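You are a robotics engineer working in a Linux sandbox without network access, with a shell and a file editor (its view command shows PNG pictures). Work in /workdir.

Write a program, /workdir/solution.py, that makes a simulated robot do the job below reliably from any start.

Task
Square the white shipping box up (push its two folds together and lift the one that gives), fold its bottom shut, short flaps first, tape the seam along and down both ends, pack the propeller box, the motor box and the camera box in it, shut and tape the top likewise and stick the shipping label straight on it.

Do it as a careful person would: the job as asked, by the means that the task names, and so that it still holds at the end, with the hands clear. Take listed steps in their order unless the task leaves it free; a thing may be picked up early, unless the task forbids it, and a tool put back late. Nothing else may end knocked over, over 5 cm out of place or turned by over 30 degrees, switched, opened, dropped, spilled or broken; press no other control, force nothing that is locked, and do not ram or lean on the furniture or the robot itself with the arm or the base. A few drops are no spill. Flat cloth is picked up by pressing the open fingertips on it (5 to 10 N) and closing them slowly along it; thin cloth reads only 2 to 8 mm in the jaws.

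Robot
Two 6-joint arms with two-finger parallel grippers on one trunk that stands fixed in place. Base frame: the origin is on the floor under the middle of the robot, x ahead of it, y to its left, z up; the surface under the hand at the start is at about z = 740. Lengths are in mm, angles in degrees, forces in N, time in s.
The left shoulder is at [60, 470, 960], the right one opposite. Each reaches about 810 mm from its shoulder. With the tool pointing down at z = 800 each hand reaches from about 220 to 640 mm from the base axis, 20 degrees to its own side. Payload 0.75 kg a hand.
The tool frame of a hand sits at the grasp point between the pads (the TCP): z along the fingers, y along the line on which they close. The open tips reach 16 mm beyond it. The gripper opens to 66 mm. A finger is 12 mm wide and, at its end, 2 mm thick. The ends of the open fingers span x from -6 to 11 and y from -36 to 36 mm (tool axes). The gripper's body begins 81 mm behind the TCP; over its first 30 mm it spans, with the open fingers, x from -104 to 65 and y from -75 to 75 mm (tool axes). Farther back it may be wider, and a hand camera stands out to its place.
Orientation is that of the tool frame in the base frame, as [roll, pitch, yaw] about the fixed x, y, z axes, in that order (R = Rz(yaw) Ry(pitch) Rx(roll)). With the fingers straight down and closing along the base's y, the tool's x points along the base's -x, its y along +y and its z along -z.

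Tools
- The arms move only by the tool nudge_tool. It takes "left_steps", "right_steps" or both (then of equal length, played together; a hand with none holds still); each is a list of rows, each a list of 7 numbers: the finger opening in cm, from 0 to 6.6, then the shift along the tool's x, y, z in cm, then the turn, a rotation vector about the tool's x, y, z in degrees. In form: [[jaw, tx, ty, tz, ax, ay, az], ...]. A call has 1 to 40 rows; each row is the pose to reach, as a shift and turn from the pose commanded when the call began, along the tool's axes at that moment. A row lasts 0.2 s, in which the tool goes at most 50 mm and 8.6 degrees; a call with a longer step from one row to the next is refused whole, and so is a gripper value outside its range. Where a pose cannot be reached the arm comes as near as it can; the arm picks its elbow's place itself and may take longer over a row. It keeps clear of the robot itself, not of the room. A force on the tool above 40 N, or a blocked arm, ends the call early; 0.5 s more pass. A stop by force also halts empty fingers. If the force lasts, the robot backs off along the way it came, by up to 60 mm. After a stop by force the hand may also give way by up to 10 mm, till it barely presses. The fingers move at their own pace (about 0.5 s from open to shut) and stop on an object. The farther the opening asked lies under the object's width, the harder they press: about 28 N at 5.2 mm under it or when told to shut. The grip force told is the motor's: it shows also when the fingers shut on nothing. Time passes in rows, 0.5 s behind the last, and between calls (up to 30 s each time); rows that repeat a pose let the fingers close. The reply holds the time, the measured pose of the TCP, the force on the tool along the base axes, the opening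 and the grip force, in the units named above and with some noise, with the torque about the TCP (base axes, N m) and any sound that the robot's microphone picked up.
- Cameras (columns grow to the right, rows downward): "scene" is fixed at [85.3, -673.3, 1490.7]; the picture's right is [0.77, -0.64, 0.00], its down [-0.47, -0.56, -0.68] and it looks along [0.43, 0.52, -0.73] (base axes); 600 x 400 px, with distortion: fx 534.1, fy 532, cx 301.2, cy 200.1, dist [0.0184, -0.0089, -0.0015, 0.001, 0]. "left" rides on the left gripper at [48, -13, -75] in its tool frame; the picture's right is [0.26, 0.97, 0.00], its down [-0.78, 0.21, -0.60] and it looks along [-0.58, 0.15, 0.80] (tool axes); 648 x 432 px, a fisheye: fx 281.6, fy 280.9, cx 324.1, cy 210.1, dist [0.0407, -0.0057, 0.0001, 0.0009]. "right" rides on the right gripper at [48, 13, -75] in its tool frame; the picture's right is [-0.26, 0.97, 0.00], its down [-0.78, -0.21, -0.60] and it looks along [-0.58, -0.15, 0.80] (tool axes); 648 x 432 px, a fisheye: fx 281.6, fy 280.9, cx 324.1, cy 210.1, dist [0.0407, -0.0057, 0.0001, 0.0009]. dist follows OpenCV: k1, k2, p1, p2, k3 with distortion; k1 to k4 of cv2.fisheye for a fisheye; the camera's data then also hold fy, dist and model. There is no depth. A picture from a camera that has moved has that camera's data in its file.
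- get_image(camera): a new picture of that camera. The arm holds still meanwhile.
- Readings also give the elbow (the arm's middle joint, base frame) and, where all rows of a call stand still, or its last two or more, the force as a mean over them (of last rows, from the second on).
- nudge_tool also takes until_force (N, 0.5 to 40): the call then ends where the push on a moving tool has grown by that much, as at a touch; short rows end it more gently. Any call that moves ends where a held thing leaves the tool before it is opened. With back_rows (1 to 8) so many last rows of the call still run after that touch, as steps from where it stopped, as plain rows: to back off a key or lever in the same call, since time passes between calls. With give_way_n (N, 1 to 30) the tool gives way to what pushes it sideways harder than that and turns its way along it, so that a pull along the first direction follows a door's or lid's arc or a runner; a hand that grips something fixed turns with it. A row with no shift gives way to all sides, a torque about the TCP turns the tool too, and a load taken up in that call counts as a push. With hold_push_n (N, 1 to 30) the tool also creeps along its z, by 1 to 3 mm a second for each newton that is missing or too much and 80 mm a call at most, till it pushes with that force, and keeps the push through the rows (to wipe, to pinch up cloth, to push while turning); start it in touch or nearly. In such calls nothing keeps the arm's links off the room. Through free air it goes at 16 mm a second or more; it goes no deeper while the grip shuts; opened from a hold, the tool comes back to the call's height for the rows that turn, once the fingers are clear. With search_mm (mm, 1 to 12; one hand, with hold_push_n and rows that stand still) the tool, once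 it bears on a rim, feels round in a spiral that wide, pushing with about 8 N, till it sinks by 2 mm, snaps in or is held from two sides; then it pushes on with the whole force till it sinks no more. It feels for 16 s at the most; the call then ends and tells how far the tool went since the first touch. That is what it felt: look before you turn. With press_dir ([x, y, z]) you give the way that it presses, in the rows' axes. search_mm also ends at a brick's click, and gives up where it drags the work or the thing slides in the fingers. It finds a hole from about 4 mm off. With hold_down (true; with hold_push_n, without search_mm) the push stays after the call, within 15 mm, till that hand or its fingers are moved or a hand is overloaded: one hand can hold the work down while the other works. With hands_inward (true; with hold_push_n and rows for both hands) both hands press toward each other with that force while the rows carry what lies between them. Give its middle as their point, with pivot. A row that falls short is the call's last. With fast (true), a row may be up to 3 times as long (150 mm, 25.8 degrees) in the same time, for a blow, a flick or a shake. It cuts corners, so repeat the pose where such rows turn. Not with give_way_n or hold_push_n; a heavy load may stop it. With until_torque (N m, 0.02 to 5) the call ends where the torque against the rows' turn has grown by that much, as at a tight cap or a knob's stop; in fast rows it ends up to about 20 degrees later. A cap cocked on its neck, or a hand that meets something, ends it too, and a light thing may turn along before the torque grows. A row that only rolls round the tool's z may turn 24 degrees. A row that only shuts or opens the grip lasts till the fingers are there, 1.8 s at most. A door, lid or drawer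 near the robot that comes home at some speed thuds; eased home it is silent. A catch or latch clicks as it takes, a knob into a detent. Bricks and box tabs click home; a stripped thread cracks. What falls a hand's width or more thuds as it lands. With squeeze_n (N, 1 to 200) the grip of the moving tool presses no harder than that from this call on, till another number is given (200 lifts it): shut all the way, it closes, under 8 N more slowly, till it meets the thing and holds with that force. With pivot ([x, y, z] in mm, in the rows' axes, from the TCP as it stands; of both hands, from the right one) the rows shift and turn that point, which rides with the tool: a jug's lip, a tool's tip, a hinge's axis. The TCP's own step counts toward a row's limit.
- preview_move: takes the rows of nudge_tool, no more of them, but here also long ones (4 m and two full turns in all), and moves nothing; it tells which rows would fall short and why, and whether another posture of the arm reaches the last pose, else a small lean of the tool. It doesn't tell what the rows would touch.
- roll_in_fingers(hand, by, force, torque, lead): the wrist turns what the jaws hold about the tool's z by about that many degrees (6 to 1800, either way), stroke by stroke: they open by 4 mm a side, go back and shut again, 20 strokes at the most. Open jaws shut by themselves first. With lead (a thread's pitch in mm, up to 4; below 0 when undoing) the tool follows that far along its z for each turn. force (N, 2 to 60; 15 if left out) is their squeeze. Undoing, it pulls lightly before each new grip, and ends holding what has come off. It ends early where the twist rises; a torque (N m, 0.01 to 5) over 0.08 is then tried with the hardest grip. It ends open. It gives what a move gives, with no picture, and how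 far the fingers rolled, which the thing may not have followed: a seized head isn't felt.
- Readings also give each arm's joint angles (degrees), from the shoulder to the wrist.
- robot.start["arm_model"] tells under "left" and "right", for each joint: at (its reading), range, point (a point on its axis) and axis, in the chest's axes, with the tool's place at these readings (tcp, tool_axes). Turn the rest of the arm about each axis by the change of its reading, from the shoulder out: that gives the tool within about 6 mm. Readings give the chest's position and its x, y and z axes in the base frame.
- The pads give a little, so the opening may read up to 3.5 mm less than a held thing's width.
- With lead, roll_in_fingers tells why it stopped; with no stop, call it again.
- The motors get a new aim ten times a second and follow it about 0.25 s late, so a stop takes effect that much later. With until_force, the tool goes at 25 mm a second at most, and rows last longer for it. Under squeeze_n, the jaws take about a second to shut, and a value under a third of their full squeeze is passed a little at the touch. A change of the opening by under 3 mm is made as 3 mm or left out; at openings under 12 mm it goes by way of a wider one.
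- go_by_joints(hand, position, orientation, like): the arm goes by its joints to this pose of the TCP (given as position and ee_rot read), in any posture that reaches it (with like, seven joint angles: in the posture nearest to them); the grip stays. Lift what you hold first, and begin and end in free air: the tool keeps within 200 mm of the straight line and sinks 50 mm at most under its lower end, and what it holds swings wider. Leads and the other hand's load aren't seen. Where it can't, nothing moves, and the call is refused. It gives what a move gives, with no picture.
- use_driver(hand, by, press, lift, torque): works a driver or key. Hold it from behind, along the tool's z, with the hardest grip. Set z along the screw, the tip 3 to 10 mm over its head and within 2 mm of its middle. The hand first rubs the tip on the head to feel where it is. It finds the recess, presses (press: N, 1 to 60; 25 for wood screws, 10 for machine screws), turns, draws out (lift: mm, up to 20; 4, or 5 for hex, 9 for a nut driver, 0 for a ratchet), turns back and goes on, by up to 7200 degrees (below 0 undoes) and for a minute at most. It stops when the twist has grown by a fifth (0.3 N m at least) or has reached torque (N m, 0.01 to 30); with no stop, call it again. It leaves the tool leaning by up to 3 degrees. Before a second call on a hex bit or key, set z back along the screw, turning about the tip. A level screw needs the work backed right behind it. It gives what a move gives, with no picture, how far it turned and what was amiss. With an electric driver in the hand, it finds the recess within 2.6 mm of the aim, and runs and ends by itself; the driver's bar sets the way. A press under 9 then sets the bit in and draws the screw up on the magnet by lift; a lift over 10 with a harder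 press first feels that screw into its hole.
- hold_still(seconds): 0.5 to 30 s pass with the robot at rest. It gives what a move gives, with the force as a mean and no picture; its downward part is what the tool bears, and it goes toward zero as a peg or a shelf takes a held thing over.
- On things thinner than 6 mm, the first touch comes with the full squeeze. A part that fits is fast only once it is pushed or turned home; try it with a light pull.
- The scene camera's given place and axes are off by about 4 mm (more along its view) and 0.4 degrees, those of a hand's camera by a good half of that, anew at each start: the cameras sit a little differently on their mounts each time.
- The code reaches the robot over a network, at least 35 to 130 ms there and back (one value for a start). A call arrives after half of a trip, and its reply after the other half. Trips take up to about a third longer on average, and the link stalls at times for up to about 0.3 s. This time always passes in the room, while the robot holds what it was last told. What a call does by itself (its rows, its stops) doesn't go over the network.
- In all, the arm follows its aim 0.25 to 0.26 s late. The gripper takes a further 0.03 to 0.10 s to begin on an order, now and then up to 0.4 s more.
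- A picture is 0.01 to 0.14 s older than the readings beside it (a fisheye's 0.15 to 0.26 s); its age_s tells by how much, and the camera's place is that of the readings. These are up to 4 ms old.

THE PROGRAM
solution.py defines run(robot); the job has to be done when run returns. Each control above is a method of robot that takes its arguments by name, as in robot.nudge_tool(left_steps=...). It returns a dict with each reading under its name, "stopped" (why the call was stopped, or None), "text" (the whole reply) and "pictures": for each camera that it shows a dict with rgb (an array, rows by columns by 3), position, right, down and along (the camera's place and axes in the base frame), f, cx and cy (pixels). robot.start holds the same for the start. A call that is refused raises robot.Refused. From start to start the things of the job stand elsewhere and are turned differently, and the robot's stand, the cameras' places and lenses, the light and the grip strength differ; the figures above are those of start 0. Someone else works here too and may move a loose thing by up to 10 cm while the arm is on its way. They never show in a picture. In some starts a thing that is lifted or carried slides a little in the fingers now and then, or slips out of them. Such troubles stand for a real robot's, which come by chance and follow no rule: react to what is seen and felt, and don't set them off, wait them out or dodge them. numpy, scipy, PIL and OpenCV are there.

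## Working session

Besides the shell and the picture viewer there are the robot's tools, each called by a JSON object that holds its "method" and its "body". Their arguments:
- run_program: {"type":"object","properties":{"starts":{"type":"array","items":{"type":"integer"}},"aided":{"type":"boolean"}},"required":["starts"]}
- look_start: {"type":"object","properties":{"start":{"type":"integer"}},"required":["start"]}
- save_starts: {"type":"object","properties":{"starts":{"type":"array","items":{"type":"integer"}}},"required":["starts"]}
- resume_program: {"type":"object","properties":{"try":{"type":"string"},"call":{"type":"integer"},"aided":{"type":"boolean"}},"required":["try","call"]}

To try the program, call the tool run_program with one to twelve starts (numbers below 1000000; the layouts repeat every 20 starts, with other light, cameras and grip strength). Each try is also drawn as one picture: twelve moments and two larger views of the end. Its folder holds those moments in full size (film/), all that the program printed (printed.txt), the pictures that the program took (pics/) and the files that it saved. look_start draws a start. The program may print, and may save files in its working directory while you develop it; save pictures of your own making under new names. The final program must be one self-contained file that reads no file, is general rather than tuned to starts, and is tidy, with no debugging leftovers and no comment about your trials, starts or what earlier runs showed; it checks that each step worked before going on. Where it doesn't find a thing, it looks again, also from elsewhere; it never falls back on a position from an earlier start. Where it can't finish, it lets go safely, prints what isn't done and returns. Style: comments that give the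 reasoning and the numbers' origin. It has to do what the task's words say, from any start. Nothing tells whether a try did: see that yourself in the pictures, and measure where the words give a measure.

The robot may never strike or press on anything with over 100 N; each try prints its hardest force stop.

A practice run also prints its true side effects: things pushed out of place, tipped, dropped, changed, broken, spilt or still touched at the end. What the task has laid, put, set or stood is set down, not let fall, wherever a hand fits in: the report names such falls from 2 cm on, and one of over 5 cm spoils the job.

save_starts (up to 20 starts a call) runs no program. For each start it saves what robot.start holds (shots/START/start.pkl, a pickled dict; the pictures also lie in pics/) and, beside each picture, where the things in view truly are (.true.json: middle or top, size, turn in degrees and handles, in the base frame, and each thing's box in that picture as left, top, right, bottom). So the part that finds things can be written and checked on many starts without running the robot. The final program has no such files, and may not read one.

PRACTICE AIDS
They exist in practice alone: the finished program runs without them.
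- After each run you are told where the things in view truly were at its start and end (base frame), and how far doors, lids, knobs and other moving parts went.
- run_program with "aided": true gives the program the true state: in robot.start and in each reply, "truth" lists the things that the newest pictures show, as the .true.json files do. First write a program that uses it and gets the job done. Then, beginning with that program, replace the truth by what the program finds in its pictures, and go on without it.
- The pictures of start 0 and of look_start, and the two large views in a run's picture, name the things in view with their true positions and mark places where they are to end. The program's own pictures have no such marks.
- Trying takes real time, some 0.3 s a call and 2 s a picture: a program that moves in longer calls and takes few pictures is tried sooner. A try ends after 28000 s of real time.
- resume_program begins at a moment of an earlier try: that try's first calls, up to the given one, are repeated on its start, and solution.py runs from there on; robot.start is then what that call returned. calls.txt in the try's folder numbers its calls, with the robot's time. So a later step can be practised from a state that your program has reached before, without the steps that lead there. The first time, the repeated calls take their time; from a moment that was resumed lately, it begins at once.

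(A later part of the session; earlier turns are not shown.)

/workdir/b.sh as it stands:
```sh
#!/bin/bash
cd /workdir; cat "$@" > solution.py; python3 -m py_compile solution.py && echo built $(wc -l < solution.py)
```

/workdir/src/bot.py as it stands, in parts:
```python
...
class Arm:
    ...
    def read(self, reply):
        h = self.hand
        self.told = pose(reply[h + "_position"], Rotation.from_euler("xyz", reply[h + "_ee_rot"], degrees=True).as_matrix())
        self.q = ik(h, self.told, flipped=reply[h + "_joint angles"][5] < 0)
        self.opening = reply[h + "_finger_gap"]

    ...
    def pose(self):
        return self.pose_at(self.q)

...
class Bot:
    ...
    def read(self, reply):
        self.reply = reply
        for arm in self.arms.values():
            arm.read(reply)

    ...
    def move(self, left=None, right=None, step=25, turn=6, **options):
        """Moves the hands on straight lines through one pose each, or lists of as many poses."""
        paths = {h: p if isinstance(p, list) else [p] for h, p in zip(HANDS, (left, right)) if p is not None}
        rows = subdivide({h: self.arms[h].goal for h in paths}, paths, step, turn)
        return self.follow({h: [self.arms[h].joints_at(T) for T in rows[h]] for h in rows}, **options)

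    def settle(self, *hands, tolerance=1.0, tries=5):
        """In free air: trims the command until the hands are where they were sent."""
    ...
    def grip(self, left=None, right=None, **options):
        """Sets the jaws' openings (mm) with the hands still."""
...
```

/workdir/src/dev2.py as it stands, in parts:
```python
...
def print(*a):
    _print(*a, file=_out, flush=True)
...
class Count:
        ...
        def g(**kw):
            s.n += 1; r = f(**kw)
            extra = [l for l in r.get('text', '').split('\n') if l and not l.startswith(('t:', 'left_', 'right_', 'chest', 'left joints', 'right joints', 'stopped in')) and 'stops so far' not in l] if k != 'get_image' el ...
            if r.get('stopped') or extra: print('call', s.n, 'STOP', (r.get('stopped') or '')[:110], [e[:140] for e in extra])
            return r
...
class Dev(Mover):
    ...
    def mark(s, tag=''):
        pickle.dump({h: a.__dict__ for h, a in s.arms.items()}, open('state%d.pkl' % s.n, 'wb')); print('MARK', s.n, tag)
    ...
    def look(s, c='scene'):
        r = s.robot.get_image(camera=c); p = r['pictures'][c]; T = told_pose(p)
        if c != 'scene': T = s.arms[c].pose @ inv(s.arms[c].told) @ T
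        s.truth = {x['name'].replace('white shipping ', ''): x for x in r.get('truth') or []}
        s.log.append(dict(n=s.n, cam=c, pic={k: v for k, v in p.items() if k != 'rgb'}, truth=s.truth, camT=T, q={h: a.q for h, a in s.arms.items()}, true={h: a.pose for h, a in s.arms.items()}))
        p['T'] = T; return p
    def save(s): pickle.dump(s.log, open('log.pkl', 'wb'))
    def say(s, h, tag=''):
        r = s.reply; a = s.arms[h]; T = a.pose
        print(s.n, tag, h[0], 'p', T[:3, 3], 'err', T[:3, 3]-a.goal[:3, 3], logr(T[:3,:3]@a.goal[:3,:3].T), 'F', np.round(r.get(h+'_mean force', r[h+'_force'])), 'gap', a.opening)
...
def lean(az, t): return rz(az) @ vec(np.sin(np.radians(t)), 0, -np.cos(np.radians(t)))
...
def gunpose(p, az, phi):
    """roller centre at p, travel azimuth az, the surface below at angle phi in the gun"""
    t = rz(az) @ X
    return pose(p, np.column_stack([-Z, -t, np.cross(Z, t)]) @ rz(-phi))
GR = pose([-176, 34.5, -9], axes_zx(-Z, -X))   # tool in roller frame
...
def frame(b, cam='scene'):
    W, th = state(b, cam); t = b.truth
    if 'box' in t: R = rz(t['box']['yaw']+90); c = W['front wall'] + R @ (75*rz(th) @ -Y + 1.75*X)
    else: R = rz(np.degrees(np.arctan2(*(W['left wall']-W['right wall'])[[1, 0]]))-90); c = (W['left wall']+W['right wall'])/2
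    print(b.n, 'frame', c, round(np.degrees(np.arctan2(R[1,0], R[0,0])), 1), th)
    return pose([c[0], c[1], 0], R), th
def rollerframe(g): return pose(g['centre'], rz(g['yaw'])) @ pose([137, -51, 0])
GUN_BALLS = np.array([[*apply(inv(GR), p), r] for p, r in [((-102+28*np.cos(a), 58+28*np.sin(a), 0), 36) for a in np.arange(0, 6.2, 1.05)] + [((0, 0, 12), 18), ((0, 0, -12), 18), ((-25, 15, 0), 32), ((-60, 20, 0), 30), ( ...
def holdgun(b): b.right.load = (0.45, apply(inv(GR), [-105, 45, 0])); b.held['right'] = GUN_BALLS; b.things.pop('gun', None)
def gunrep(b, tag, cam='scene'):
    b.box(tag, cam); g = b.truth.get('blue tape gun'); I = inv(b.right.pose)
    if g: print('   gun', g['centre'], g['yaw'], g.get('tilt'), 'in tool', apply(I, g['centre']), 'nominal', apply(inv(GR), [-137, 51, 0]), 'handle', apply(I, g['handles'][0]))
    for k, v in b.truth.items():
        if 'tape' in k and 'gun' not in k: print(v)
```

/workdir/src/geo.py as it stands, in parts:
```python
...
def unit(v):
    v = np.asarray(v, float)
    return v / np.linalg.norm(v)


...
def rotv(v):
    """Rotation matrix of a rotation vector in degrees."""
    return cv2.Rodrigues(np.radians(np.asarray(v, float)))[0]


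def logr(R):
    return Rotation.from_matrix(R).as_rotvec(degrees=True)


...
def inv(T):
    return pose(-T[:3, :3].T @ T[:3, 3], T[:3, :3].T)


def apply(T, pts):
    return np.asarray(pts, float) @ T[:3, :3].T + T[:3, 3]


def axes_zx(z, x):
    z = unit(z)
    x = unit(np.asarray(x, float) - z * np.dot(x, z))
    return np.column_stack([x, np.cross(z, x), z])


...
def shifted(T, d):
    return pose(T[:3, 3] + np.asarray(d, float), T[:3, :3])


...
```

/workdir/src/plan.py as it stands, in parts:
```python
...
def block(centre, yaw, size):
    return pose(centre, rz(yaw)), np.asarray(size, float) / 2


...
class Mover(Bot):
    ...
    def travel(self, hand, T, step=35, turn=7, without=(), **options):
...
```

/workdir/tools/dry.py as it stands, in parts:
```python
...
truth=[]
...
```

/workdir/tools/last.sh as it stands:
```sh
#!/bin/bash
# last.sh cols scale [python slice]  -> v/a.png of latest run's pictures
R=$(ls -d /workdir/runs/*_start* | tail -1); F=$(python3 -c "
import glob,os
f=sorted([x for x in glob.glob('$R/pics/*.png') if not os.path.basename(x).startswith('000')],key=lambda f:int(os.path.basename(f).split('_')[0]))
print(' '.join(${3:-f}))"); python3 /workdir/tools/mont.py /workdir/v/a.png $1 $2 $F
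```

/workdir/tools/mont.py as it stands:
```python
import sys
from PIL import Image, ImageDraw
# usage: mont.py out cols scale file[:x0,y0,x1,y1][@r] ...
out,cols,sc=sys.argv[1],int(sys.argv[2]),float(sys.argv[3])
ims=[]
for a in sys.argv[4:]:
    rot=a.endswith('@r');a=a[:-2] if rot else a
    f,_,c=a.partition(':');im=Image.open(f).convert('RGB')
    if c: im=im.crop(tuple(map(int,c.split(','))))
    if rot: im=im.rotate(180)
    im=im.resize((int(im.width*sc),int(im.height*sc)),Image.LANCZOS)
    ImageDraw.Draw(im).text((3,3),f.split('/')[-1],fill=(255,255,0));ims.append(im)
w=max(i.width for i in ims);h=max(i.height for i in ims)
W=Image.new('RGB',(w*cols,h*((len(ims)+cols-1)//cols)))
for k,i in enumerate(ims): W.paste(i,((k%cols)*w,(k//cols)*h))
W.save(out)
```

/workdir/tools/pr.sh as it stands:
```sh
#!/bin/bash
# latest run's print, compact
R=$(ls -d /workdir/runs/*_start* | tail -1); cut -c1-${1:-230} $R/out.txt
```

View /workdir/v/a.png

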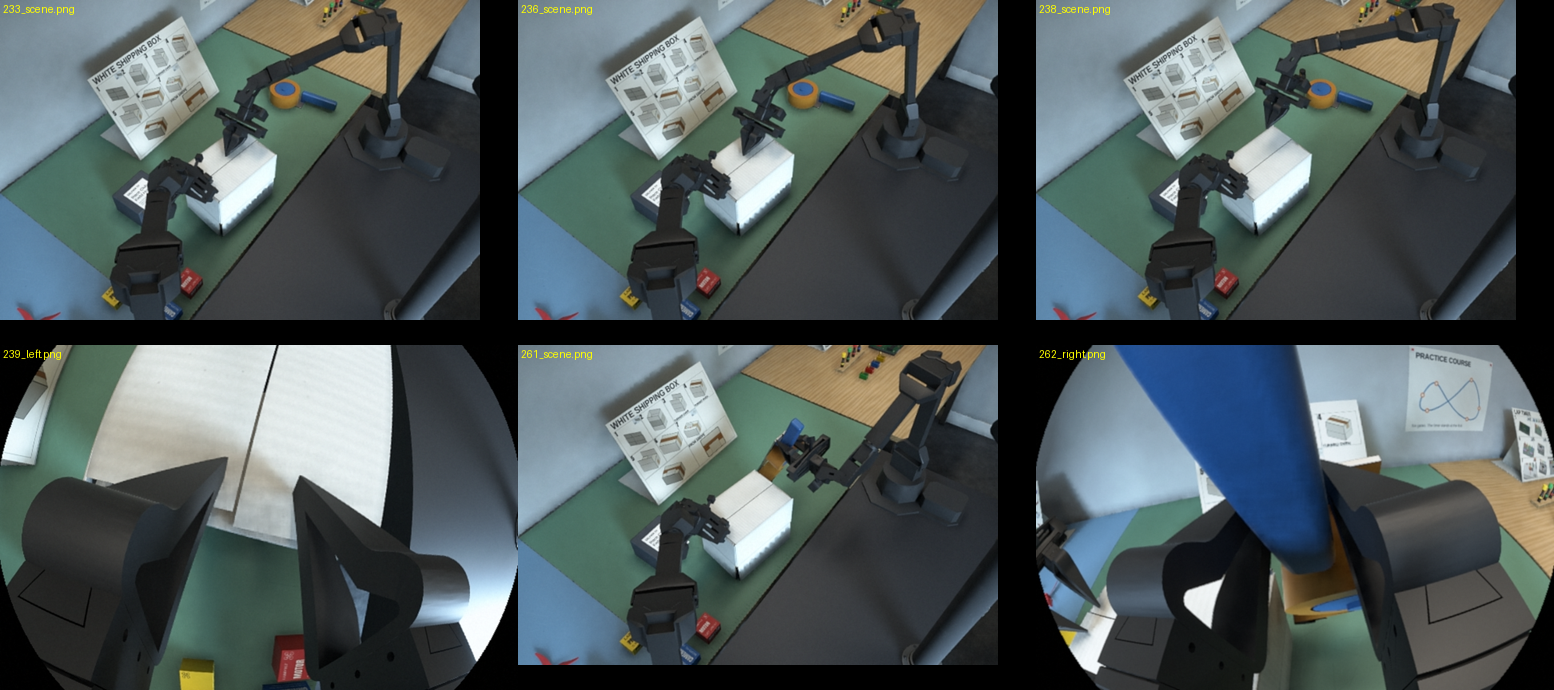

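```bash
cd /workdir
cat >> src/dev2.py <<'E'
def inhand(b, cam='scene'):
    """tool in the roller frame, from the truth's centre and handle"""
    b.look(cam); g = b.truth['blue tape gun']; I = inv(b.right.pose); c, hd = apply(I, g['centre']), apply(I, g['handles'][0])
    n0 = unit([93.4, 17.3, 0]); n = unit(c-hd); y = unit(np.cross(np.cross(n, Y*np.sign(inv(GR)[1,1])), n)); R = np.column_stack([n, y, np.cross(n, y)]) @ np.column_stack([n0, np.cross(Z, n0), Z]).T
    T = pose(c, R) @ pose([137, -51, 0]); print(b.n, 'roller in tool', T[:3, 3], 'turn', logr(T[:3, :3] @ GR[:3, :3]))
    return inv(T)
E
cat > src/e22.py <<'E'
def run(robot):
    b = Dev(robot, state=('034_start10', 224)); holdgun(b)
    F, th = frame(b); F = F @ pose([0, 1, 0]); H = inhand(b); b.right.load = (0.45, apply(inv(H), [-105, 45, 0]))
    def G(y, z, pitch=10): return F @ gunpose([0, y, z], 90, -pitch) @ H
    b.move(right=G(-150, 865), step=12, turn=3); H = inhand(b); b.move(right=G(-135, 865), step=8); b.settle('right'); gunrep(b, 'near'); b.mark('near')
    for y in (-125, -120, -115):
        b.move(right=G(y, 865), step=3, keep_trim=True); b.say('right', y); gunrep(b, y); H2 = inhand(b)
    b.move(right=G(-118, 890), step=5, keep_trim=True); gunrep(b, 'up'); b.say('right')
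    A = np.radians(np.arange(0, 91, 15))
    b.move(right=[G(-111-7*np.cos(a), 918+10*np.sin(a)) for a in A], step=5, keep_trim=True); gunrep(b, 'corner'); b.say('right')
    b.move(right=G(-40, 928), step=8, keep_trim=True); gunrep(b, 'top'); b.say('right'); inhand(b); b.look('left'); b.look('right'); b.mark('top'); b.save()
E
./b.sh src/geo.py src/bot.py src/plan.py src/dev2.py src/e22.py; python3 tools/dry.py runs/034_start10 | tail -30
```

```text
built 566

right [  63.   -6.   73.  -94.   73. -115.] [ 73.  15. 135. -46.  92. -58.]
```

{"method": "resume_program", "body": {"try": "034_start10", "call": 224, "aided": true}}

```text
start 10: the program ran to its end; ended at 478 s after 25 calls; force stops 0; side effects: parcel back bottom is still touched; parcel front bottom is still touched; parcel gun is still touched; picture: runs/035_start10/film.png
truly, at the start (base frame, mm): white shipping box middle [383.0, -180.0, 742.0], turned -90.0 degrees; propeller box middle [393.0, 55.0, 755.0], turned -88.0 degrees; white shipping box inside top [338.0, -180.0, 818.0], turned -90.0 degrees; motor box middle [300.0, 5.0, 760.0], turned -86.0 degrees; camera box middle [284.0, 125.0, 757.0], turned -41.0 degrees; shipping label middle [515.0, 85.0, 815.0], turned -90.0 degrees; white shipping box back wall middle [383.0, -330.0, 751.0], turned to 178.0 degrees (shut 90.0, open 0.0); white shipping box back bottom flap middle [294.0, -330.0, 751.0], turned to 0.0 degrees (shut 90.0, open 0.0); white shipping box back top flap middle [472.0, -330.0, 751.0], turned to 0.0 degrees (shut 90.0, open 0.0); white shipping box left wall middle [383.0, -145.0, 748.0], turned to 2.0 degrees (shut 90.0, open 0.0); white shipping box front bottom flap middle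 [294.0, -180.0, 742.0], turned to 0.0 degrees (shut 90.0, open 0.0); white shipping box front top flap middle [472.0, -180.0, 742.0], turned to 0.0 degrees (shut 90.0, open 0.0); white shipping box left bottom flap middle [298.0, -145.0, 748.0], turned to 0.0 degrees (shut 90.0, open 0.0); white shipping box left top flap middle [468.0, -145.0, 748.0], turned to 0.0 degrees (shut 90.0, open 0.0); blue tape gun middle [419.0, -566.0, 769.0], turned 10.0 degrees; label feeder middle [541.0, 85.0, 777.0], turned -90.0 degrees
truly, at the end (base frame, mm): white shipping box middle [282.0, -75.0, 866.0], turned -98.0 degrees; propeller box middle [400.0, 288.0, 755.0], turned -90.0 degrees; white shipping box inside top [358.0, -86.0, 911.0], turned -98.0 degrees; motor box middle [270.0, 201.0, 760.0], turned -90.0 degrees; camera box middle [270.0, 289.0, 757.0], turned 0.0 degrees; shipping label middle [515.0, 85.0, 815.0], turned -90.0 degrees; white shipping box left bottom flap middle [367.0, -16.0, 910.0], turned to 94.6 degrees (shut 90.0, open 0.0); white shipping box left wall middle [374.0, 21.0, 866.0], turned to 87.6 degrees (shut 90.0, open 0.0); blue tape gun middle [348.0, -158.0, 1080.0], turned -98.0 degrees; white shipping box front bottom flap middle [320.0, -81.0, 917.0], turned to 90.4 degrees (shut 90.0, open 0.0); white shipping box back bottom flap middle [395.0, -98.0, 917.0], turned to 90.4 degrees (shut 90.0, open 0.0); white shipping box back wall middle [433.0, -104.0, 866.0], turned to 92.4 degrees (shut 90.0, open 0.0); white shipping box left top flap middle [374.0, 21.0, 781.0], turned to 0.0 degrees (shut 90.0, open 0.0); white shipping box right bottom flap middle [348.0, -163.0, 909.0], turned to 95.4 degrees (shut 90.0, open 0.0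); white shipping box front top flap middle [279.0, -75.0, 778.0], turned to -3.8 degrees (shut 90.0, open 0.0); white shipping box right wall middle [341.0, -200.0, 866.0], turned to 87.6 degrees (shut 90.0, open 0.0)
truly, parts that move: white shipping box back wall turns from 90 (shut) to 0 (open) degrees: 178 at the start, 91.5 to 178 on the way, 92.4 at the end; white shipping box back bottom flap turns from 90 (shut) to 0 (open) degrees: 0 at the start, 0 to 90.5 on the way, 90.4 at the end; white shipping box back top flap turns from 90 (shut) to 0 (open) degrees: 0 at the start, -0.6 to 5.2 on the way, 5.2 at the end; white shipping box left wall turns from 90 (shut) to 0 (open) degrees: 2 at the start, 2 to 88.5 on the way, 87.6 at the end; white shipping box front bottom flap turns from 90 (shut) to 0 (open) degrees: 0 at the start, 0 to 90.4 on the way, 90.4 at the end; white shipping box front top flap turns from 90 (shut) to 0 (open) degrees: 0 at the start, -3.8 to 1.4 on the way, -3.8 at the end; white shipping box left bottom flap turns from 90 (shut) to 0 (open) degrees: 0 at the start, 0 to 94.7 on the way, 94.6 at the end; white shipping box left top flap turns from 90 (shut) to 0 (open) degrees: 0 at the start, 0 to 0 on the way, 0 at the end
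```

```bash
cd /workdir; tools/pr.sh 170 | grep -v '   gun'; tools/last.sh 2 1.2 "f[-4:]"
```

```text
225 frame [357.5 -88.8 866. ] -8.0 87.6
226 roller in tool [-167.   -42.5   61. ] turn [ 0.5 22.8  2.7]
228 roller in tool [-167.6  -43.    59.9] turn [ 0.6 22.4  3. ]
231 near BOX [282.0, -75.0, 866.0] -98.0 tilt 90 in [358.0, -86.0, 911.0] BB=90 BW=92 FB=90 FT=-4 LB=95 LT=0 LW=88 RB=95 RW=88
MARK 231 near
232 -125 r p [ 348.5 -214.7 1048.5] err [ 0.1 -0.2  0.6] [ 0.  -0.1 -0. ] F [ -2. -11.  -6.] gap 22.0
233 -125 BOX [282.0, -75.0, 866.0] -98.0 tilt 90 in [358.0, -86.0, 911.0] BB=90 BW=92 FB=90 FT=-4 LB=95 LT=0 LW=88 RB=95 RW=88
234 roller in tool [-168.4  -40.6   58.8] turn [ 0.4 22.1  2.1]
235 -120 r p [ 349.5 -211.  1048. ] err [ 0.5 -1.5  0.1] [-0.8  0.1  0.1] F [ -3. -11.  -6.] gap 22.0
236 -120 BOX [282.0, -75.0, 866.0] -98.0 tilt 90 in [358.0, -86.0, 911.0] BB=90 BW=92 FB=90 FT=-4 LB=95 LT=0 LW=88 RB=95 RW=88
237 roller in tool [-167.9  -41.1   58.9] turn [ 0.5 22.2  2.4]
238 -115 r p [ 349.8 -207.1 1047.4] err [ 0.1 -2.5 -0.5] [-1.2  0.2  0. ] F [ -3. -12.  -5.] gap 22.0
239 -115 BOX [282.0, -75.0, 866.0] -98.0 tilt 90 in [358.0, -86.0, 911.0] BB=90 BW=92 FB=90 FT=-4 LB=95 LT=0 LW=88 RB=95 RW=88
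240 roller in tool [-168.6  -39.    61. ] turn [ 0.3 22.6  1.7]
242 up BOX [282.0, -75.0, 866.0] -98.0 tilt 90 in [358.0, -86.0, 911.0] BB=90 BT=5 BW=92 FB=90 FT=-4 LB=95 LT=0 LW=88 RB=95
242  r p [ 350.1 -208.1 1072.9] err [ 0.8 -0.6  0. ] [-0.7  0.3  0. ] F [  2.  -0. -12.] gap 22.0
244 corner BOX [282.0, -75.0, 866.0] -98.0 tilt 90 in [358.0, -86.0, 911.0] BB=90 BT=5 BW=92 FB=90 FT=-4 LB=95 LT=0 LW=88 RB=95
244  r p [ 350.5 -201.3 1111.8] err [ 0.2 -0.7  0.8] [-0.8  0.  -0.1] F [ -3. -12.  -8.] gap 22.0
call 245 STOP  ['heard: rip, rip']
246 top BOX [282.0, -75.0, 866.0] -98.0 tilt 90 in [358.0, -86.0, 911.0] BB=90 BT=5 BW=92 FB=90 FT=-4 LB=95 LT=0 LW=88 RB=95
246  r p [ 361.  -130.5 1117.2] err [ 0.8 -0.1  6.3] [-0.3 -0.4  0.3] F [ -2. -12.  -4.] gap 22.0
247 roller in tool [-172.8  -23.3   59.7] turn [-0.6 21.9 -3.3]
MARK 249 top
```

View /workdir/v/a.png

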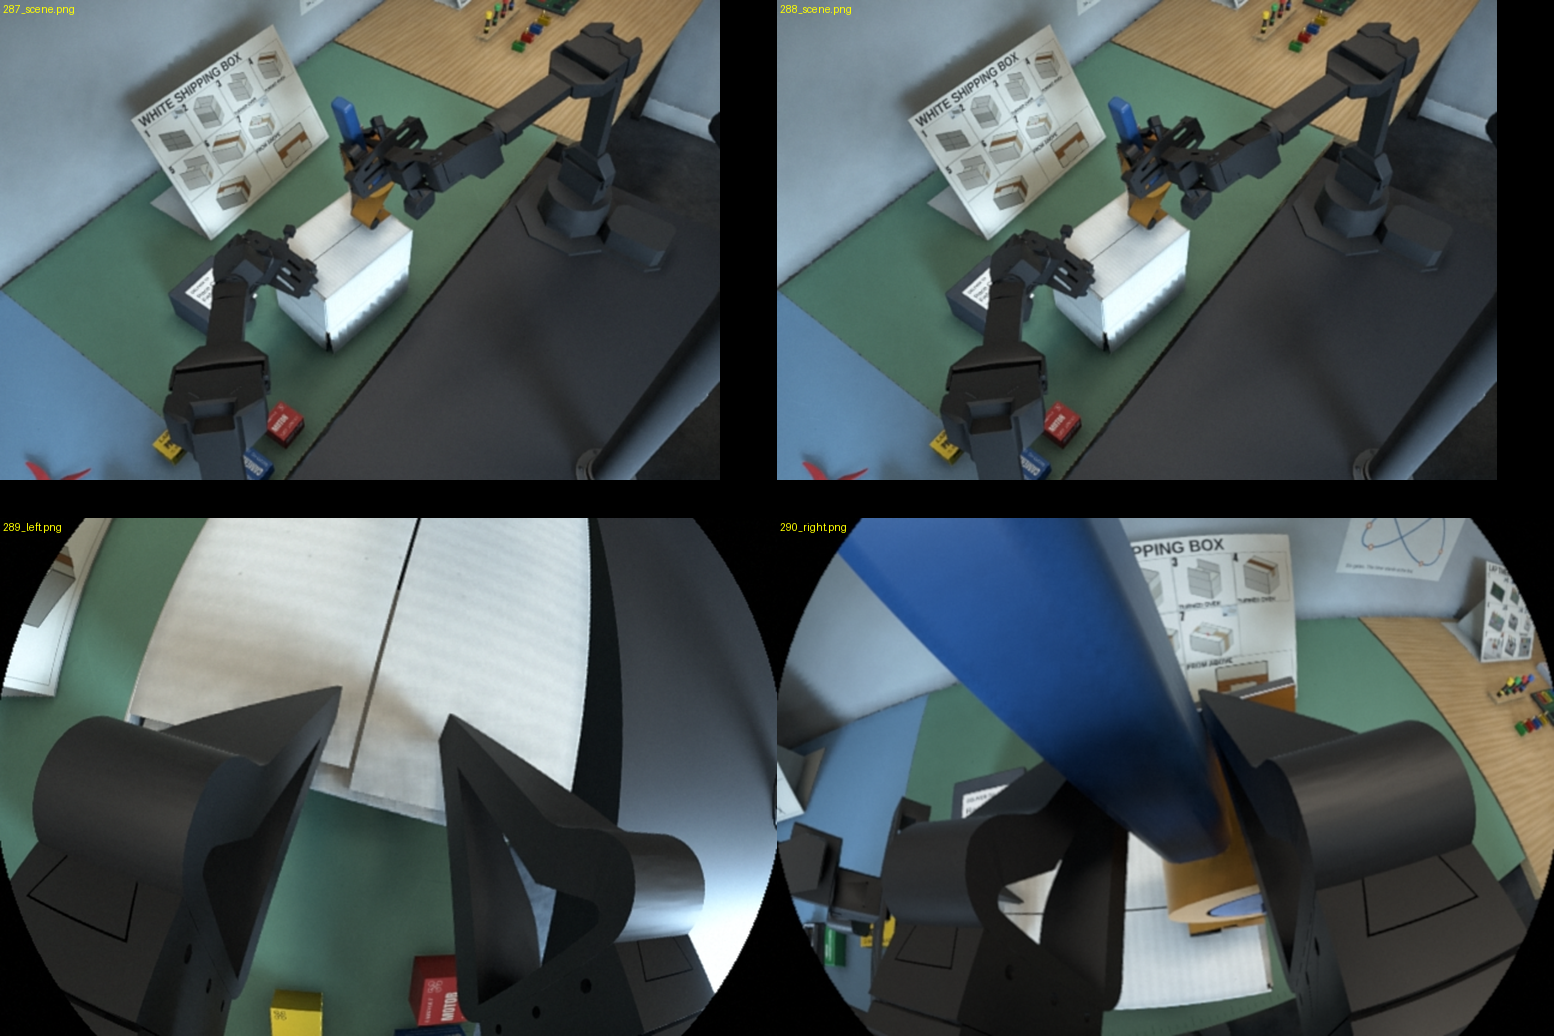

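```bash
cd /workdir; R=runs/035_start10/pics; python3 tools/mont.py v/a.png 3 5 $R/283_scene.png:250,120,370,240 $R/285_scene.png:250,120,370,240 $R/288_scene.png:250,120,370,240 $R/290_right.png:310,270,430,390 $R/278_scene.png:250,120,370,240 2>&1 | tail -1; ls $R | grep png | tr '\n' ' '; ls runs/035_start10/film
```

```text
265_right.png 266_scene.png 267_scene.png 269_scene.png 272_scene.png 274_scene.png 275_scene.png 277_scene.png 278_scene.png 280_scene.png 281_scene.png 283_scene.png 285_scene.png 287_scene.png 288_scene.png 289_left.png 290_right.png 00_402s.png
01_452s.png
02_460s.png
03_462s.png
04_465s.png
05_466s.png
06_468s.png
07_469s.png
08_469s.png
09_475s.png
10_477s.png
11_478s.png
```

View /workdir/v/a.png

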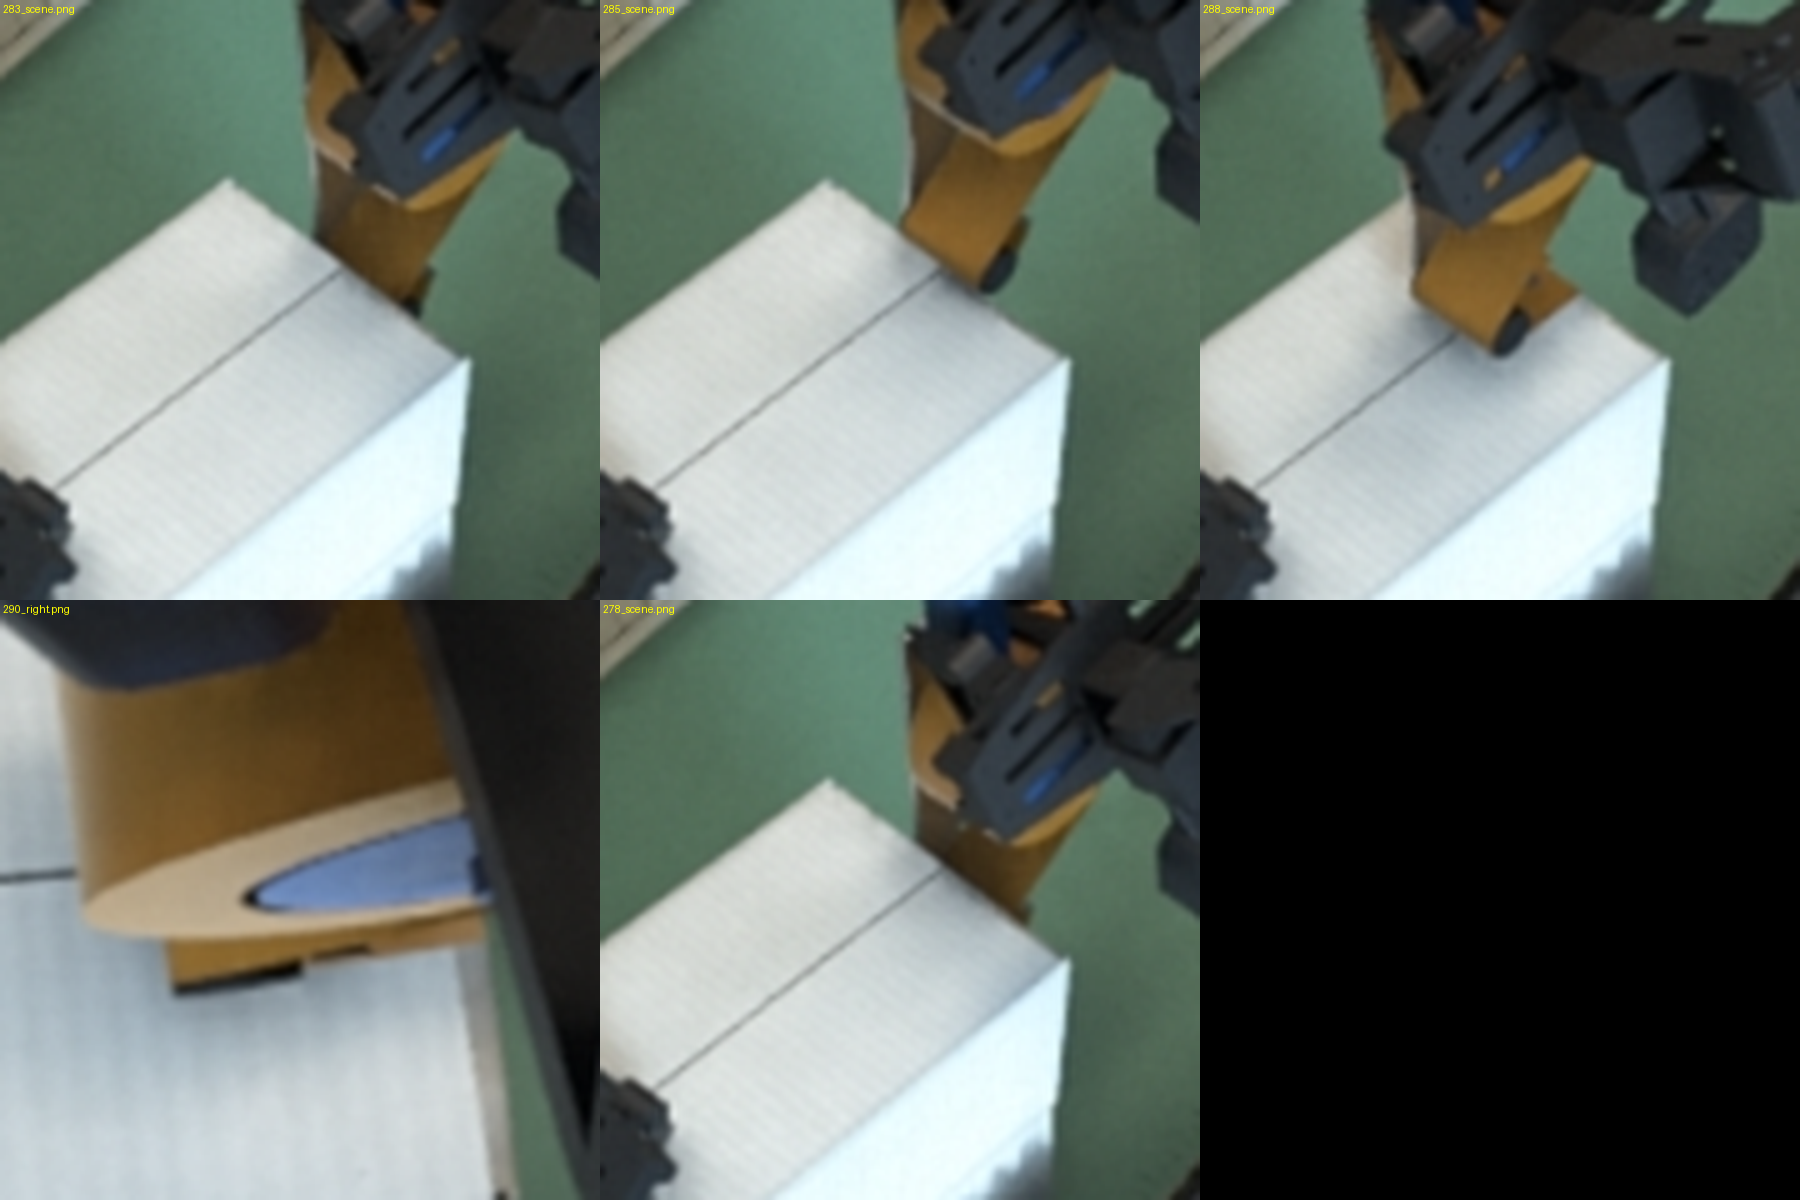

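```bash
cd /workdir
R=runs/034_start10/pics; ls $R | grep right.png; ls runs/ | tr '\n' ' '; python3 tools/mont.py v/a.png 2 1.3 $R/245_right.png $R/253_right.png $R/240_right.png start0/pics/000_right.png
```

```text
240_right.png
242_right.png
252_right.png
262_right.png
002_start1 003_start0 004_start10 004_start13 005_start10 006_start10 007_start10 008_start10 009_start10 010_start10 011_start10 012_start10 013_start10 014_start10 015_start10 016_start10 017_start10 018_start10 019_start10 020_start10 020_start3 021_start10 022_start10 023_start10 024_start10 025_start10 026_start10 027_start10 028_start10 029_start10 030_start10 031_start10 032_start10 033_start10 034_start10 035_start10 Traceback (most recent call last):
  File "/workdir/tools/mont.py", line 8, in <module>
    f,_,c=a.partition(':');im=Image.open(f).convert('RGB')
                              ~~~~~~~~~~^^^
    fp = builtins.open(filename, "rb")
FileNotFoundError: [Errno 2] No such file or directory: 'runs/034_start10/pics/245_right.png'
```

```bash
cd /workdir; R=runs/034_start10/pics; python3 tools/mont.py v/a.png 2 1.2 $R/242_right.png $R/252_right.png; ls runs/00[5-9]_start10/pics runs/01[0-9]_start10/pics | grep -c png; grep -l "gun" runs/0[01]*/printed.txt | tr '\n' ' '
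```

```text
390
runs/003_start0/printed.txt runs/007_start10/printed.txt 
```

View /workdir/v/a.png

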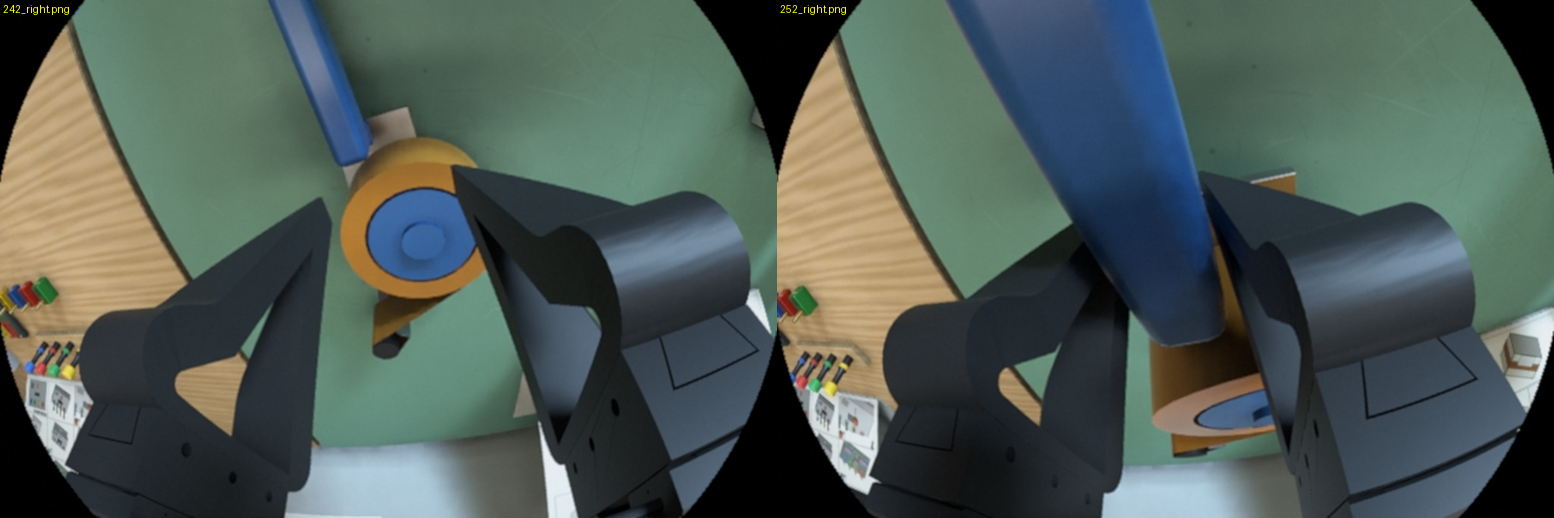

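```bash
cd /workdir; python3 - <<'E'
s=open('src/dev2.py').read(); i=s.index('def inhand')
s=s[:i]+'''def grasp(x, z, tau, flip=True):
    """tool in the roller frame; TCP at truth-frame (x, z), fingers leaning toward the head by tau"""
    return pose([x-137, 34.0, z], axes_zx(lean(0, tau), X if flip else -X))
def inhand(b, H0, cam='scene', tag=''):
    """tool in the roller frame, from the truth's centre and handle"""
    b.look(cam); g = b.truth['blue tape gun']; I = inv(b.right.pose); c, hd = apply(I, g['centre']), apply(I, g['handles'][0])
    R0 = H0[:3, :3].T; n0 = R0 @ unit([93.4, 17.3, 0]); n = unit(c-hd); w = np.cross(n0, n); R = rotv(np.degrees(w*np.arcsin(np.linalg.norm(w))/max(np.linalg.norm(w), 1e-9))) @ R0
    T = pose(c, R) @ pose([137, -51, 0]); D = H0 @ T; print(b.n, tag, 'roller off', D[:3, 3], 'turn', logr(D[:3, :3]), 'tcp', apply(inv(pose(c, R)), [0, 0, 0]), 'gap', b.right.opening, b.reply['right_grip_force'])
    return inv(T)
def holdgun(b, H): 
    b.right.load = (0.45, apply(inv(H), [-115, 48, 0])); B = GUN_BALLS.copy(); B[:, :3] = apply(inv(H) @ GR, B[:, :3]); b.held['right'] = B; b.things.pop('gun', None)
'''
open('src/dev2.py','w').write(s)
E
cat > src/e23.py <<'E'
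def run(robot):
    b = Dev(robot, state=('022_start10', 33)); b.things['box'] = [block([383, -255, 745], 0, [255, 380, 14])]
    b.right.jaw = 36; first = True; b.look()
    for x, z, tau in ((-39, -9, 0), (-39, 3, 0), (-39, 10, 0), (-42, 0, 35), (-38, -6, 35), (-46, 6, 35), (-36, 0, 20)):
        H = grasp(x, z, tau); G = rollerframe(b.truth['blue tape gun']); P = G @ H
        if first: b.travel('right', shifted(P, [0, 0, 90])); first = False
        b.move(right=shifted(P, [0, 0, 55])); b.settle('right'); b.move(right=P, step=10, keep_trim=True); b.settle('right'); b.grip(right=0); print('---', x, z, tau); inhand(b, H, 'right', 'shut')
        holdgun(b, H); b.move(right=shifted(P, [0, 0, 60]), step=10); inhand(b, H, 'right', 'up')
        Q = shifted(P, [0, 0, 60]); b.robot.hold_still(seconds=8); inhand(b, H, 'right', '8s')
        b.move(right=shifted(P, [0, 0, 3]), step=8); b.right.load = None; b.move(right=P, step=4); b.grip(right=36); b.move(right=shifted(P, [0, 0, 60])); b.look('right')
    b.save()
E
./b.sh src/geo.py src/bot.py src/plan.py src/dev2.py src/e23.py; python3 tools/dry.py | tail -30
```

```text
built 571

right [-36.   5.  97.   0.  15.  24.] [ 31.  24. 143. 114.  77. 148.]
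```

{"method": "resume_program", "body": {"try": "022_start10", "call": 33, "aided": true}}

```text
start 10: the program crashed; ended at 52 s after 1 calls; force stops 0; side effects: none; picture: runs/036_start10/film.png
truly, at the start (base frame, mm): white shipping box middle [383.0, -180.0, 742.0], turned -90.0 degrees; propeller box middle [393.0, 55.0, 755.0], turned -88.0 degrees; white shipping box inside top [338.0, -180.0, 818.0], turned -90.0 degrees; motor box middle [300.0, 5.0, 760.0], turned -86.0 degrees; camera box middle [284.0, 125.0, 757.0], turned -41.0 degrees; shipping label middle [515.0, 85.0, 815.0], turned -90.0 degrees; white shipping box back wall middle [383.0, -330.0, 751.0], turned to 178.0 degrees (shut 90.0, open 0.0); white shipping box back bottom flap middle [294.0, -330.0, 751.0], turned to 0.0 degrees (shut 90.0, open 0.0); white shipping box back top flap middle [472.0, -330.0, 751.0], turned to 0.0 degrees (shut 90.0, open 0.0); white shipping box left wall middle [383.0, -145.0, 748.0], turned to 2.0 degrees (shut 90.0, open 0.0); white shipping box front bottom flap middle [294.0, -180.0, 742.0], turned to 0.0 degrees (shut 90.0, open 0.0); white shipping box front top flap middle [472.0, -180.0, 742.0], turned to 0.0 degrees (shut 90.0, open 0.0); white shipping box left bottom flap middle [298.0, -145.0, 748.0], turned to 0.0 degrees (shut 90.0, open 0.0); white shipping box left top flap middle [468.0, -145.0, 748.0], turned to 0.0 degrees (shut 90.0, open 0.0); blue tape gun middle [419.0, -566.0, 769.0], turned 10.0 degrees; label feeder middle [541.0, 85.0, 777.0], turned -90.0 degrees
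truly, at the end (base frame, mm): white shipping box middle [383.0, -180.0, 742.0], turned -90.0 degrees; propeller box middle [400.0, 288.0, 755.0], turned -90.0 degrees; white shipping box inside top [338.0, -180.0, 818.0], turned -90.0 degrees; motor box middle [270.0, 201.0, 760.0], turned -90.0 degrees; camera box middle [270.0, 289.0, 757.0], turned 0.0 degrees; shipping label middle [515.0, 85.0, 815.0], turned -90.0 degrees; green clip-in battery middle [380.0, 447.0, 754.0], turned -90.0 degrees; white shipping box back wall middle [383.0, -330.0, 751.0], turned to 178.0 degrees (shut 90.0, open 0.0); nose camera middle [281.0, 480.0, 750.0], turned -90.0 degrees; white shipping box back bottom flap middle [294.0, -330.0, 751.0], turned to 0.0 degrees (shut 90.0, open 0.0); white shipping box back top flap middle [472.0, -330.0, 751.0], turned to 0.0 degrees (shut 90.0, open 0.0); red trainer propeller middle [531.0, 500.0, 750.0], turned 0.0 degrees; white shipping box left wall middle [383.0, -145.0, 748.0], turned to 2.0 degrees (shut 90.0, open 0.0); label feeder middle [541.0, 85.0, 777.0], turned -90.0 degrees; white shipping box front bottom flap middle [294.0, -180.0, 742.0], turned to 0.0 degrees (shut 90.0, open 0.0); white shipping box front top flap middle [472.0, -180.0, 742.0], turned to 0.0 degrees (shut 90.0, open 0.0)
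truly, parts that move: white shipping box back wall turns from 90 (shut) to 0 (open) degrees: 178 at the start, 178 to 178 on the way, 178 at the end; white shipping box back bottom flap turns from 90 (shut) to 0 (open) degrees: 0 at the start, 0 to 0 on the way, 0 at the end; white shipping box back top flap turns from 90 (shut) to 0 (open) degrees: 0 at the start, 0 to 0 on the way, 0 at the end; white shipping box left wall turns from 90 (shut) to 0 (open) degrees: 2 at the start, 2 to 2 on the way, 2 at the end; white shipping box front bottom flap turns from 90 (shut) to 0 (open) degrees: 0 at the start, 0 to 0 on the way, 0 at the end; white shipping box front top flap turns from 90 (shut) to 0 (open) degrees: 0 at the start, 0 to 0 on the way, 0 at the end; white shipping box left bottom flap turns from 90 (shut) to 0 (open) degrees: 0 at the start, 0 to 0 on the way, 0 at the end; white shipping box left top flap turns from 90 (shut) to 0 (open) degrees: 0 at the start, 0 to 0 on the way, 0 at the end
Traceback (most recent call last):
  File "solution.py", line 565, in run
    H = grasp(x, z, tau); G = rollerframe(b.truth['blue tape gun']); P = G @ H
                                          ~~~~~~~^^^^^^^^^^^^^^^^^
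KeyError: 'blue tape gun'
```

```bash
cd /workdir; tools/pr.sh 170
```

```text
(no output)
```

```bash
cd /workdir; sed -i "s/first = True; b.look()/first = True; b.truth = {'blue tape gun': dict(centre=[419, -566, 769], yaw=10)}/" src/e23.py; ./b.sh src/geo.py src/bot.py src/plan.py src/dev2.py src/e23.py
```

```text
built 571
```

{"method": "resume_program", "body": {"try": "022_start10", "call": 33, "aided": true}}

```text
start 10: the program ran to its end; ended at 246 s after 127 calls; force stops 0; side effects: none; picture: runs/037_start10/film.png
truly, at the start (base frame, mm): white shipping box middle [383.0, -180.0, 742.0], turned -90.0 degrees; propeller box middle [393.0, 55.0, 755.0], turned -88.0 degrees; white shipping box inside top [338.0, -180.0, 818.0], turned -90.0 degrees; motor box middle [300.0, 5.0, 760.0], turned -86.0 degrees; camera box middle [284.0, 125.0, 757.0], turned -41.0 degrees; shipping label middle [515.0, 85.0, 815.0], turned -90.0 degrees; white shipping box back wall middle [383.0, -330.0, 751.0], turned to 178.0 degrees (shut 90.0, open 0.0); white shipping box back bottom flap middle [294.0, -330.0, 751.0], turned to 0.0 degrees (shut 90.0, open 0.0); white shipping box back top flap middle [472.0, -330.0, 751.0], turned to 0.0 degrees (shut 90.0, open 0.0); white shipping box left wall middle [383.0, -145.0, 748.0], turned to 2.0 degrees (shut 90.0, open 0.0); white shipping box front bottom flap middle [294.0, -180.0, 742.0], turned to 0.0 degrees (shut 90.0, open 0.0); white shipping box front top flap middle [472.0, -180.0, 742.0], turned to 0.0 degrees (shut 90.0, open 0.0); white shipping box left bottom flap middle [298.0, -145.0, 748.0], turned to 0.0 degrees (shut 90.0, open 0.0); white shipping box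 left top flap middle [468.0, -145.0, 748.0], turned to 0.0 degrees (shut 90.0, open 0.0); blue tape gun middle [419.0, -566.0, 769.0], turned 10.0 degrees; label feeder middle [541.0, 85.0, 777.0], turned -90.0 degrees
truly, at the end (base frame, mm): white shipping box middle [383.0, -180.0, 742.0], turned -90.0 degrees; propeller box middle [400.0, 288.0, 755.0], turned -90.0 degrees; white shipping box inside top [338.0, -180.0, 818.0], turned -90.0 degrees; motor box middle [270.0, 201.0, 760.0], turned -90.0 degrees; camera box middle [270.0, 289.0, 757.0], turned 0.0 degrees; shipping label middle [515.0, 85.0, 815.0], turned -90.0 degrees; blue tape gun middle [421.0, -570.0, 769.0], turned 7.0 degrees; green clip-in battery middle [380.0, 447.0, 754.0], turned -90.0 degrees; white shipping box right wall middle [383.0, -365.0, 744.0], turned to 2.0 degrees (shut 90.0, open 0.0); white shipping box right top flap middle [468.0, -365.0, 744.0], turned to -0.0 degrees (shut 90.0, open 0.0); white shipping box right bottom flap middle [298.0, -365.0, 744.0], turned to -0.0 degrees (shut 90.0, open 0.0); nose camera middle [281.0, 480.0, 750.0], turned -90.0 degrees; label feeder middle [541.0, 85.0, 777.0], turned -90.0 degrees; white shipping box back wall middle [383.0, -330.0, 751.0], turned to 178.0 degrees (shut 90.0, open 0.0); red trainer propeller middle [531.0, 500.0, 750.0], turned 0.0 degrees; white shipping box back top flap middle [472.0, -330.0, 751.0], turned to 0.0 degrees (shut 90.0, open 0.0)
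truly, parts that move: white shipping box back wall turns from 90 (shut) to 0 (open) degrees: 178 at the start, 178 to 178 on the way, 178 at the end; white shipping box back bottom flap turns from 90 (shut) to 0 (open) degrees: 0 at the start, 0 to 0 on the way, 0 at the end; white shipping box back top flap turns from 90 (shut) to 0 (open) degrees: 0 at the start, 0 to 0 on the way, 0 at the end; white shipping box left wall turns from 90 (shut) to 0 (open) degrees: 2 at the start, 2 to 2 on the way, 2 at the end; white shipping box front bottom flap turns from 90 (shut) to 0 (open) degrees: 0 at the start, 0 to 0 on the way, 0 at the end; white shipping box front top flap turns from 90 (shut) to 0 (open) degrees: 0 at the start, 0 to 0 on the way, 0 at the end; white shipping box left bottom flap turns from 90 (shut) to 0 (open) degrees: 0 at the start, 0 to 0 on the way, 0 at the end; white shipping box left top flap turns from 90 (shut) to 0 (open) degrees: 0 at the start, 0 to 0 on the way, 0 at the end
```

```bash
cd /workdir; tools/pr.sh 170
```

```text
--- -39 -9 0
45 shut roller off [-0.7  0.9 -1.7] turn [-0.1  0.4  0.4] tcp [-38.1 -16.7  -8.4] gap 22.0 31.8
47 up roller off [ -1.7  -4.7 -12.1] turn [-0.7  4.  -1.5] tcp [-38.  -16.8  -8.6] gap 22.0 32.0
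49 8s roller off [ 1.4 -5.3 -8.9] turn [-0.7  3.9 -1.1] tcp [-40.7 -15.  -11.8] gap 22.0 32.0
--- -39 3 0
62 shut roller off [0.5 0.  0.5] turn [ 0.  -0.1 -0.1] tcp [-39.5 -17.2   2.9] gap 21.6 32.1
64 up roller off [ 0.7 -1.4  0. ] turn [-0.   0.1 -0.3] tcp [-39.8 -16.3   2.6] gap 21.6 32.0
66 8s roller off [ 2.5 -2.7  3. ] turn [-0.   0.1 -0.3] tcp [-41.6 -15.1  -0.4] gap 21.6 32.0
--- -39 10 0
78 shut roller off [-0.2 -1.5  0.8] turn [ 0.  -0.1 -0.5] tcp [-39.1 -16.9   9.6] gap 21.6 31.6
80 up roller off [ 0.2 -2.1  0.6] turn [ 0.1 -0.3 -0.6] tcp [-39.6 -16.9  10.3] gap 21.6 32.2
82 8s roller off [ 3.  -3.5  5.9] turn [ 0.2 -0.9 -0.6] tcp [-42.3 -15.4   6.7] gap 21.6 32.2
--- -42 0 35
98 shut roller off [ 2.3 -0.5  2.6] turn [ 0.1 -0.3 -0.1] tcp [-44.4 -17.   -1.5] gap 21.6 32.2
100 up roller off [ 2.6 -0.9  2. ] turn [ 0.1 -0.3 -0.4] tcp [-44.8 -17.3  -1. ] gap 21.6 32.0
102 8s roller off [ 4.9 -0.8  5. ] turn [ 0.1 -0.3  0.2] tcp [-46.8 -15.6  -4. ] gap 21.6 32.0
--- -38 -6 35
115 shut roller off [ 0.3 -0.1 -0.4] turn [-0.   0.1  0. ] tcp [-38.3 -16.9  -5.8] gap 22.0 31.7
117 up roller off [-0.3 -2.6 -5.4] turn [-0.4  2.  -0.8] tcp [-38.1 -16.8  -6.4] gap 22.0 31.9
119 8s roller off [ 3.2 -1.6 -3.4] turn [-0.4  2.  -0.2] tcp [-41.2 -16.   -8.5] gap 22.0 31.9
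--- -46 6 35
136 shut roller off [0.1 1.8 0.1] turn [ 0.  -0.1  0.6] tcp [-45.8 -16.9   6.2] gap 21.6 32.1
138 up roller off [-0.3  1.8 -1.7] turn [-0.1  0.5  0.5] tcp [-45.4 -17.1   6.1] gap 21.6 32.1
140 8s roller off [ 0.7 -2.2  0.3] turn [-0.1  0.5 -0.2] tcp [-46.9 -15.5   4.1] gap 21.6 32.1
--- -36 0 20
151 shut roller off [ 0.2 -0.7  1.5] turn [ 0.  -0.2 -0.3] tcp [-36.4 -17.3  -1. ] gap 22.0 31.7
153 up roller off [-0.8 -3.1  1.7] turn [ 0.1 -0.3 -0.9] tcp [-35.8 -16.7  -0.9] gap 22.0 32.2
155 8s roller off [ 1.  -4.4  4.7] turn [ 0.1 -0.3 -0.9] tcp [-37.6 -15.5  -3.9] gap 22.0 32.2
```

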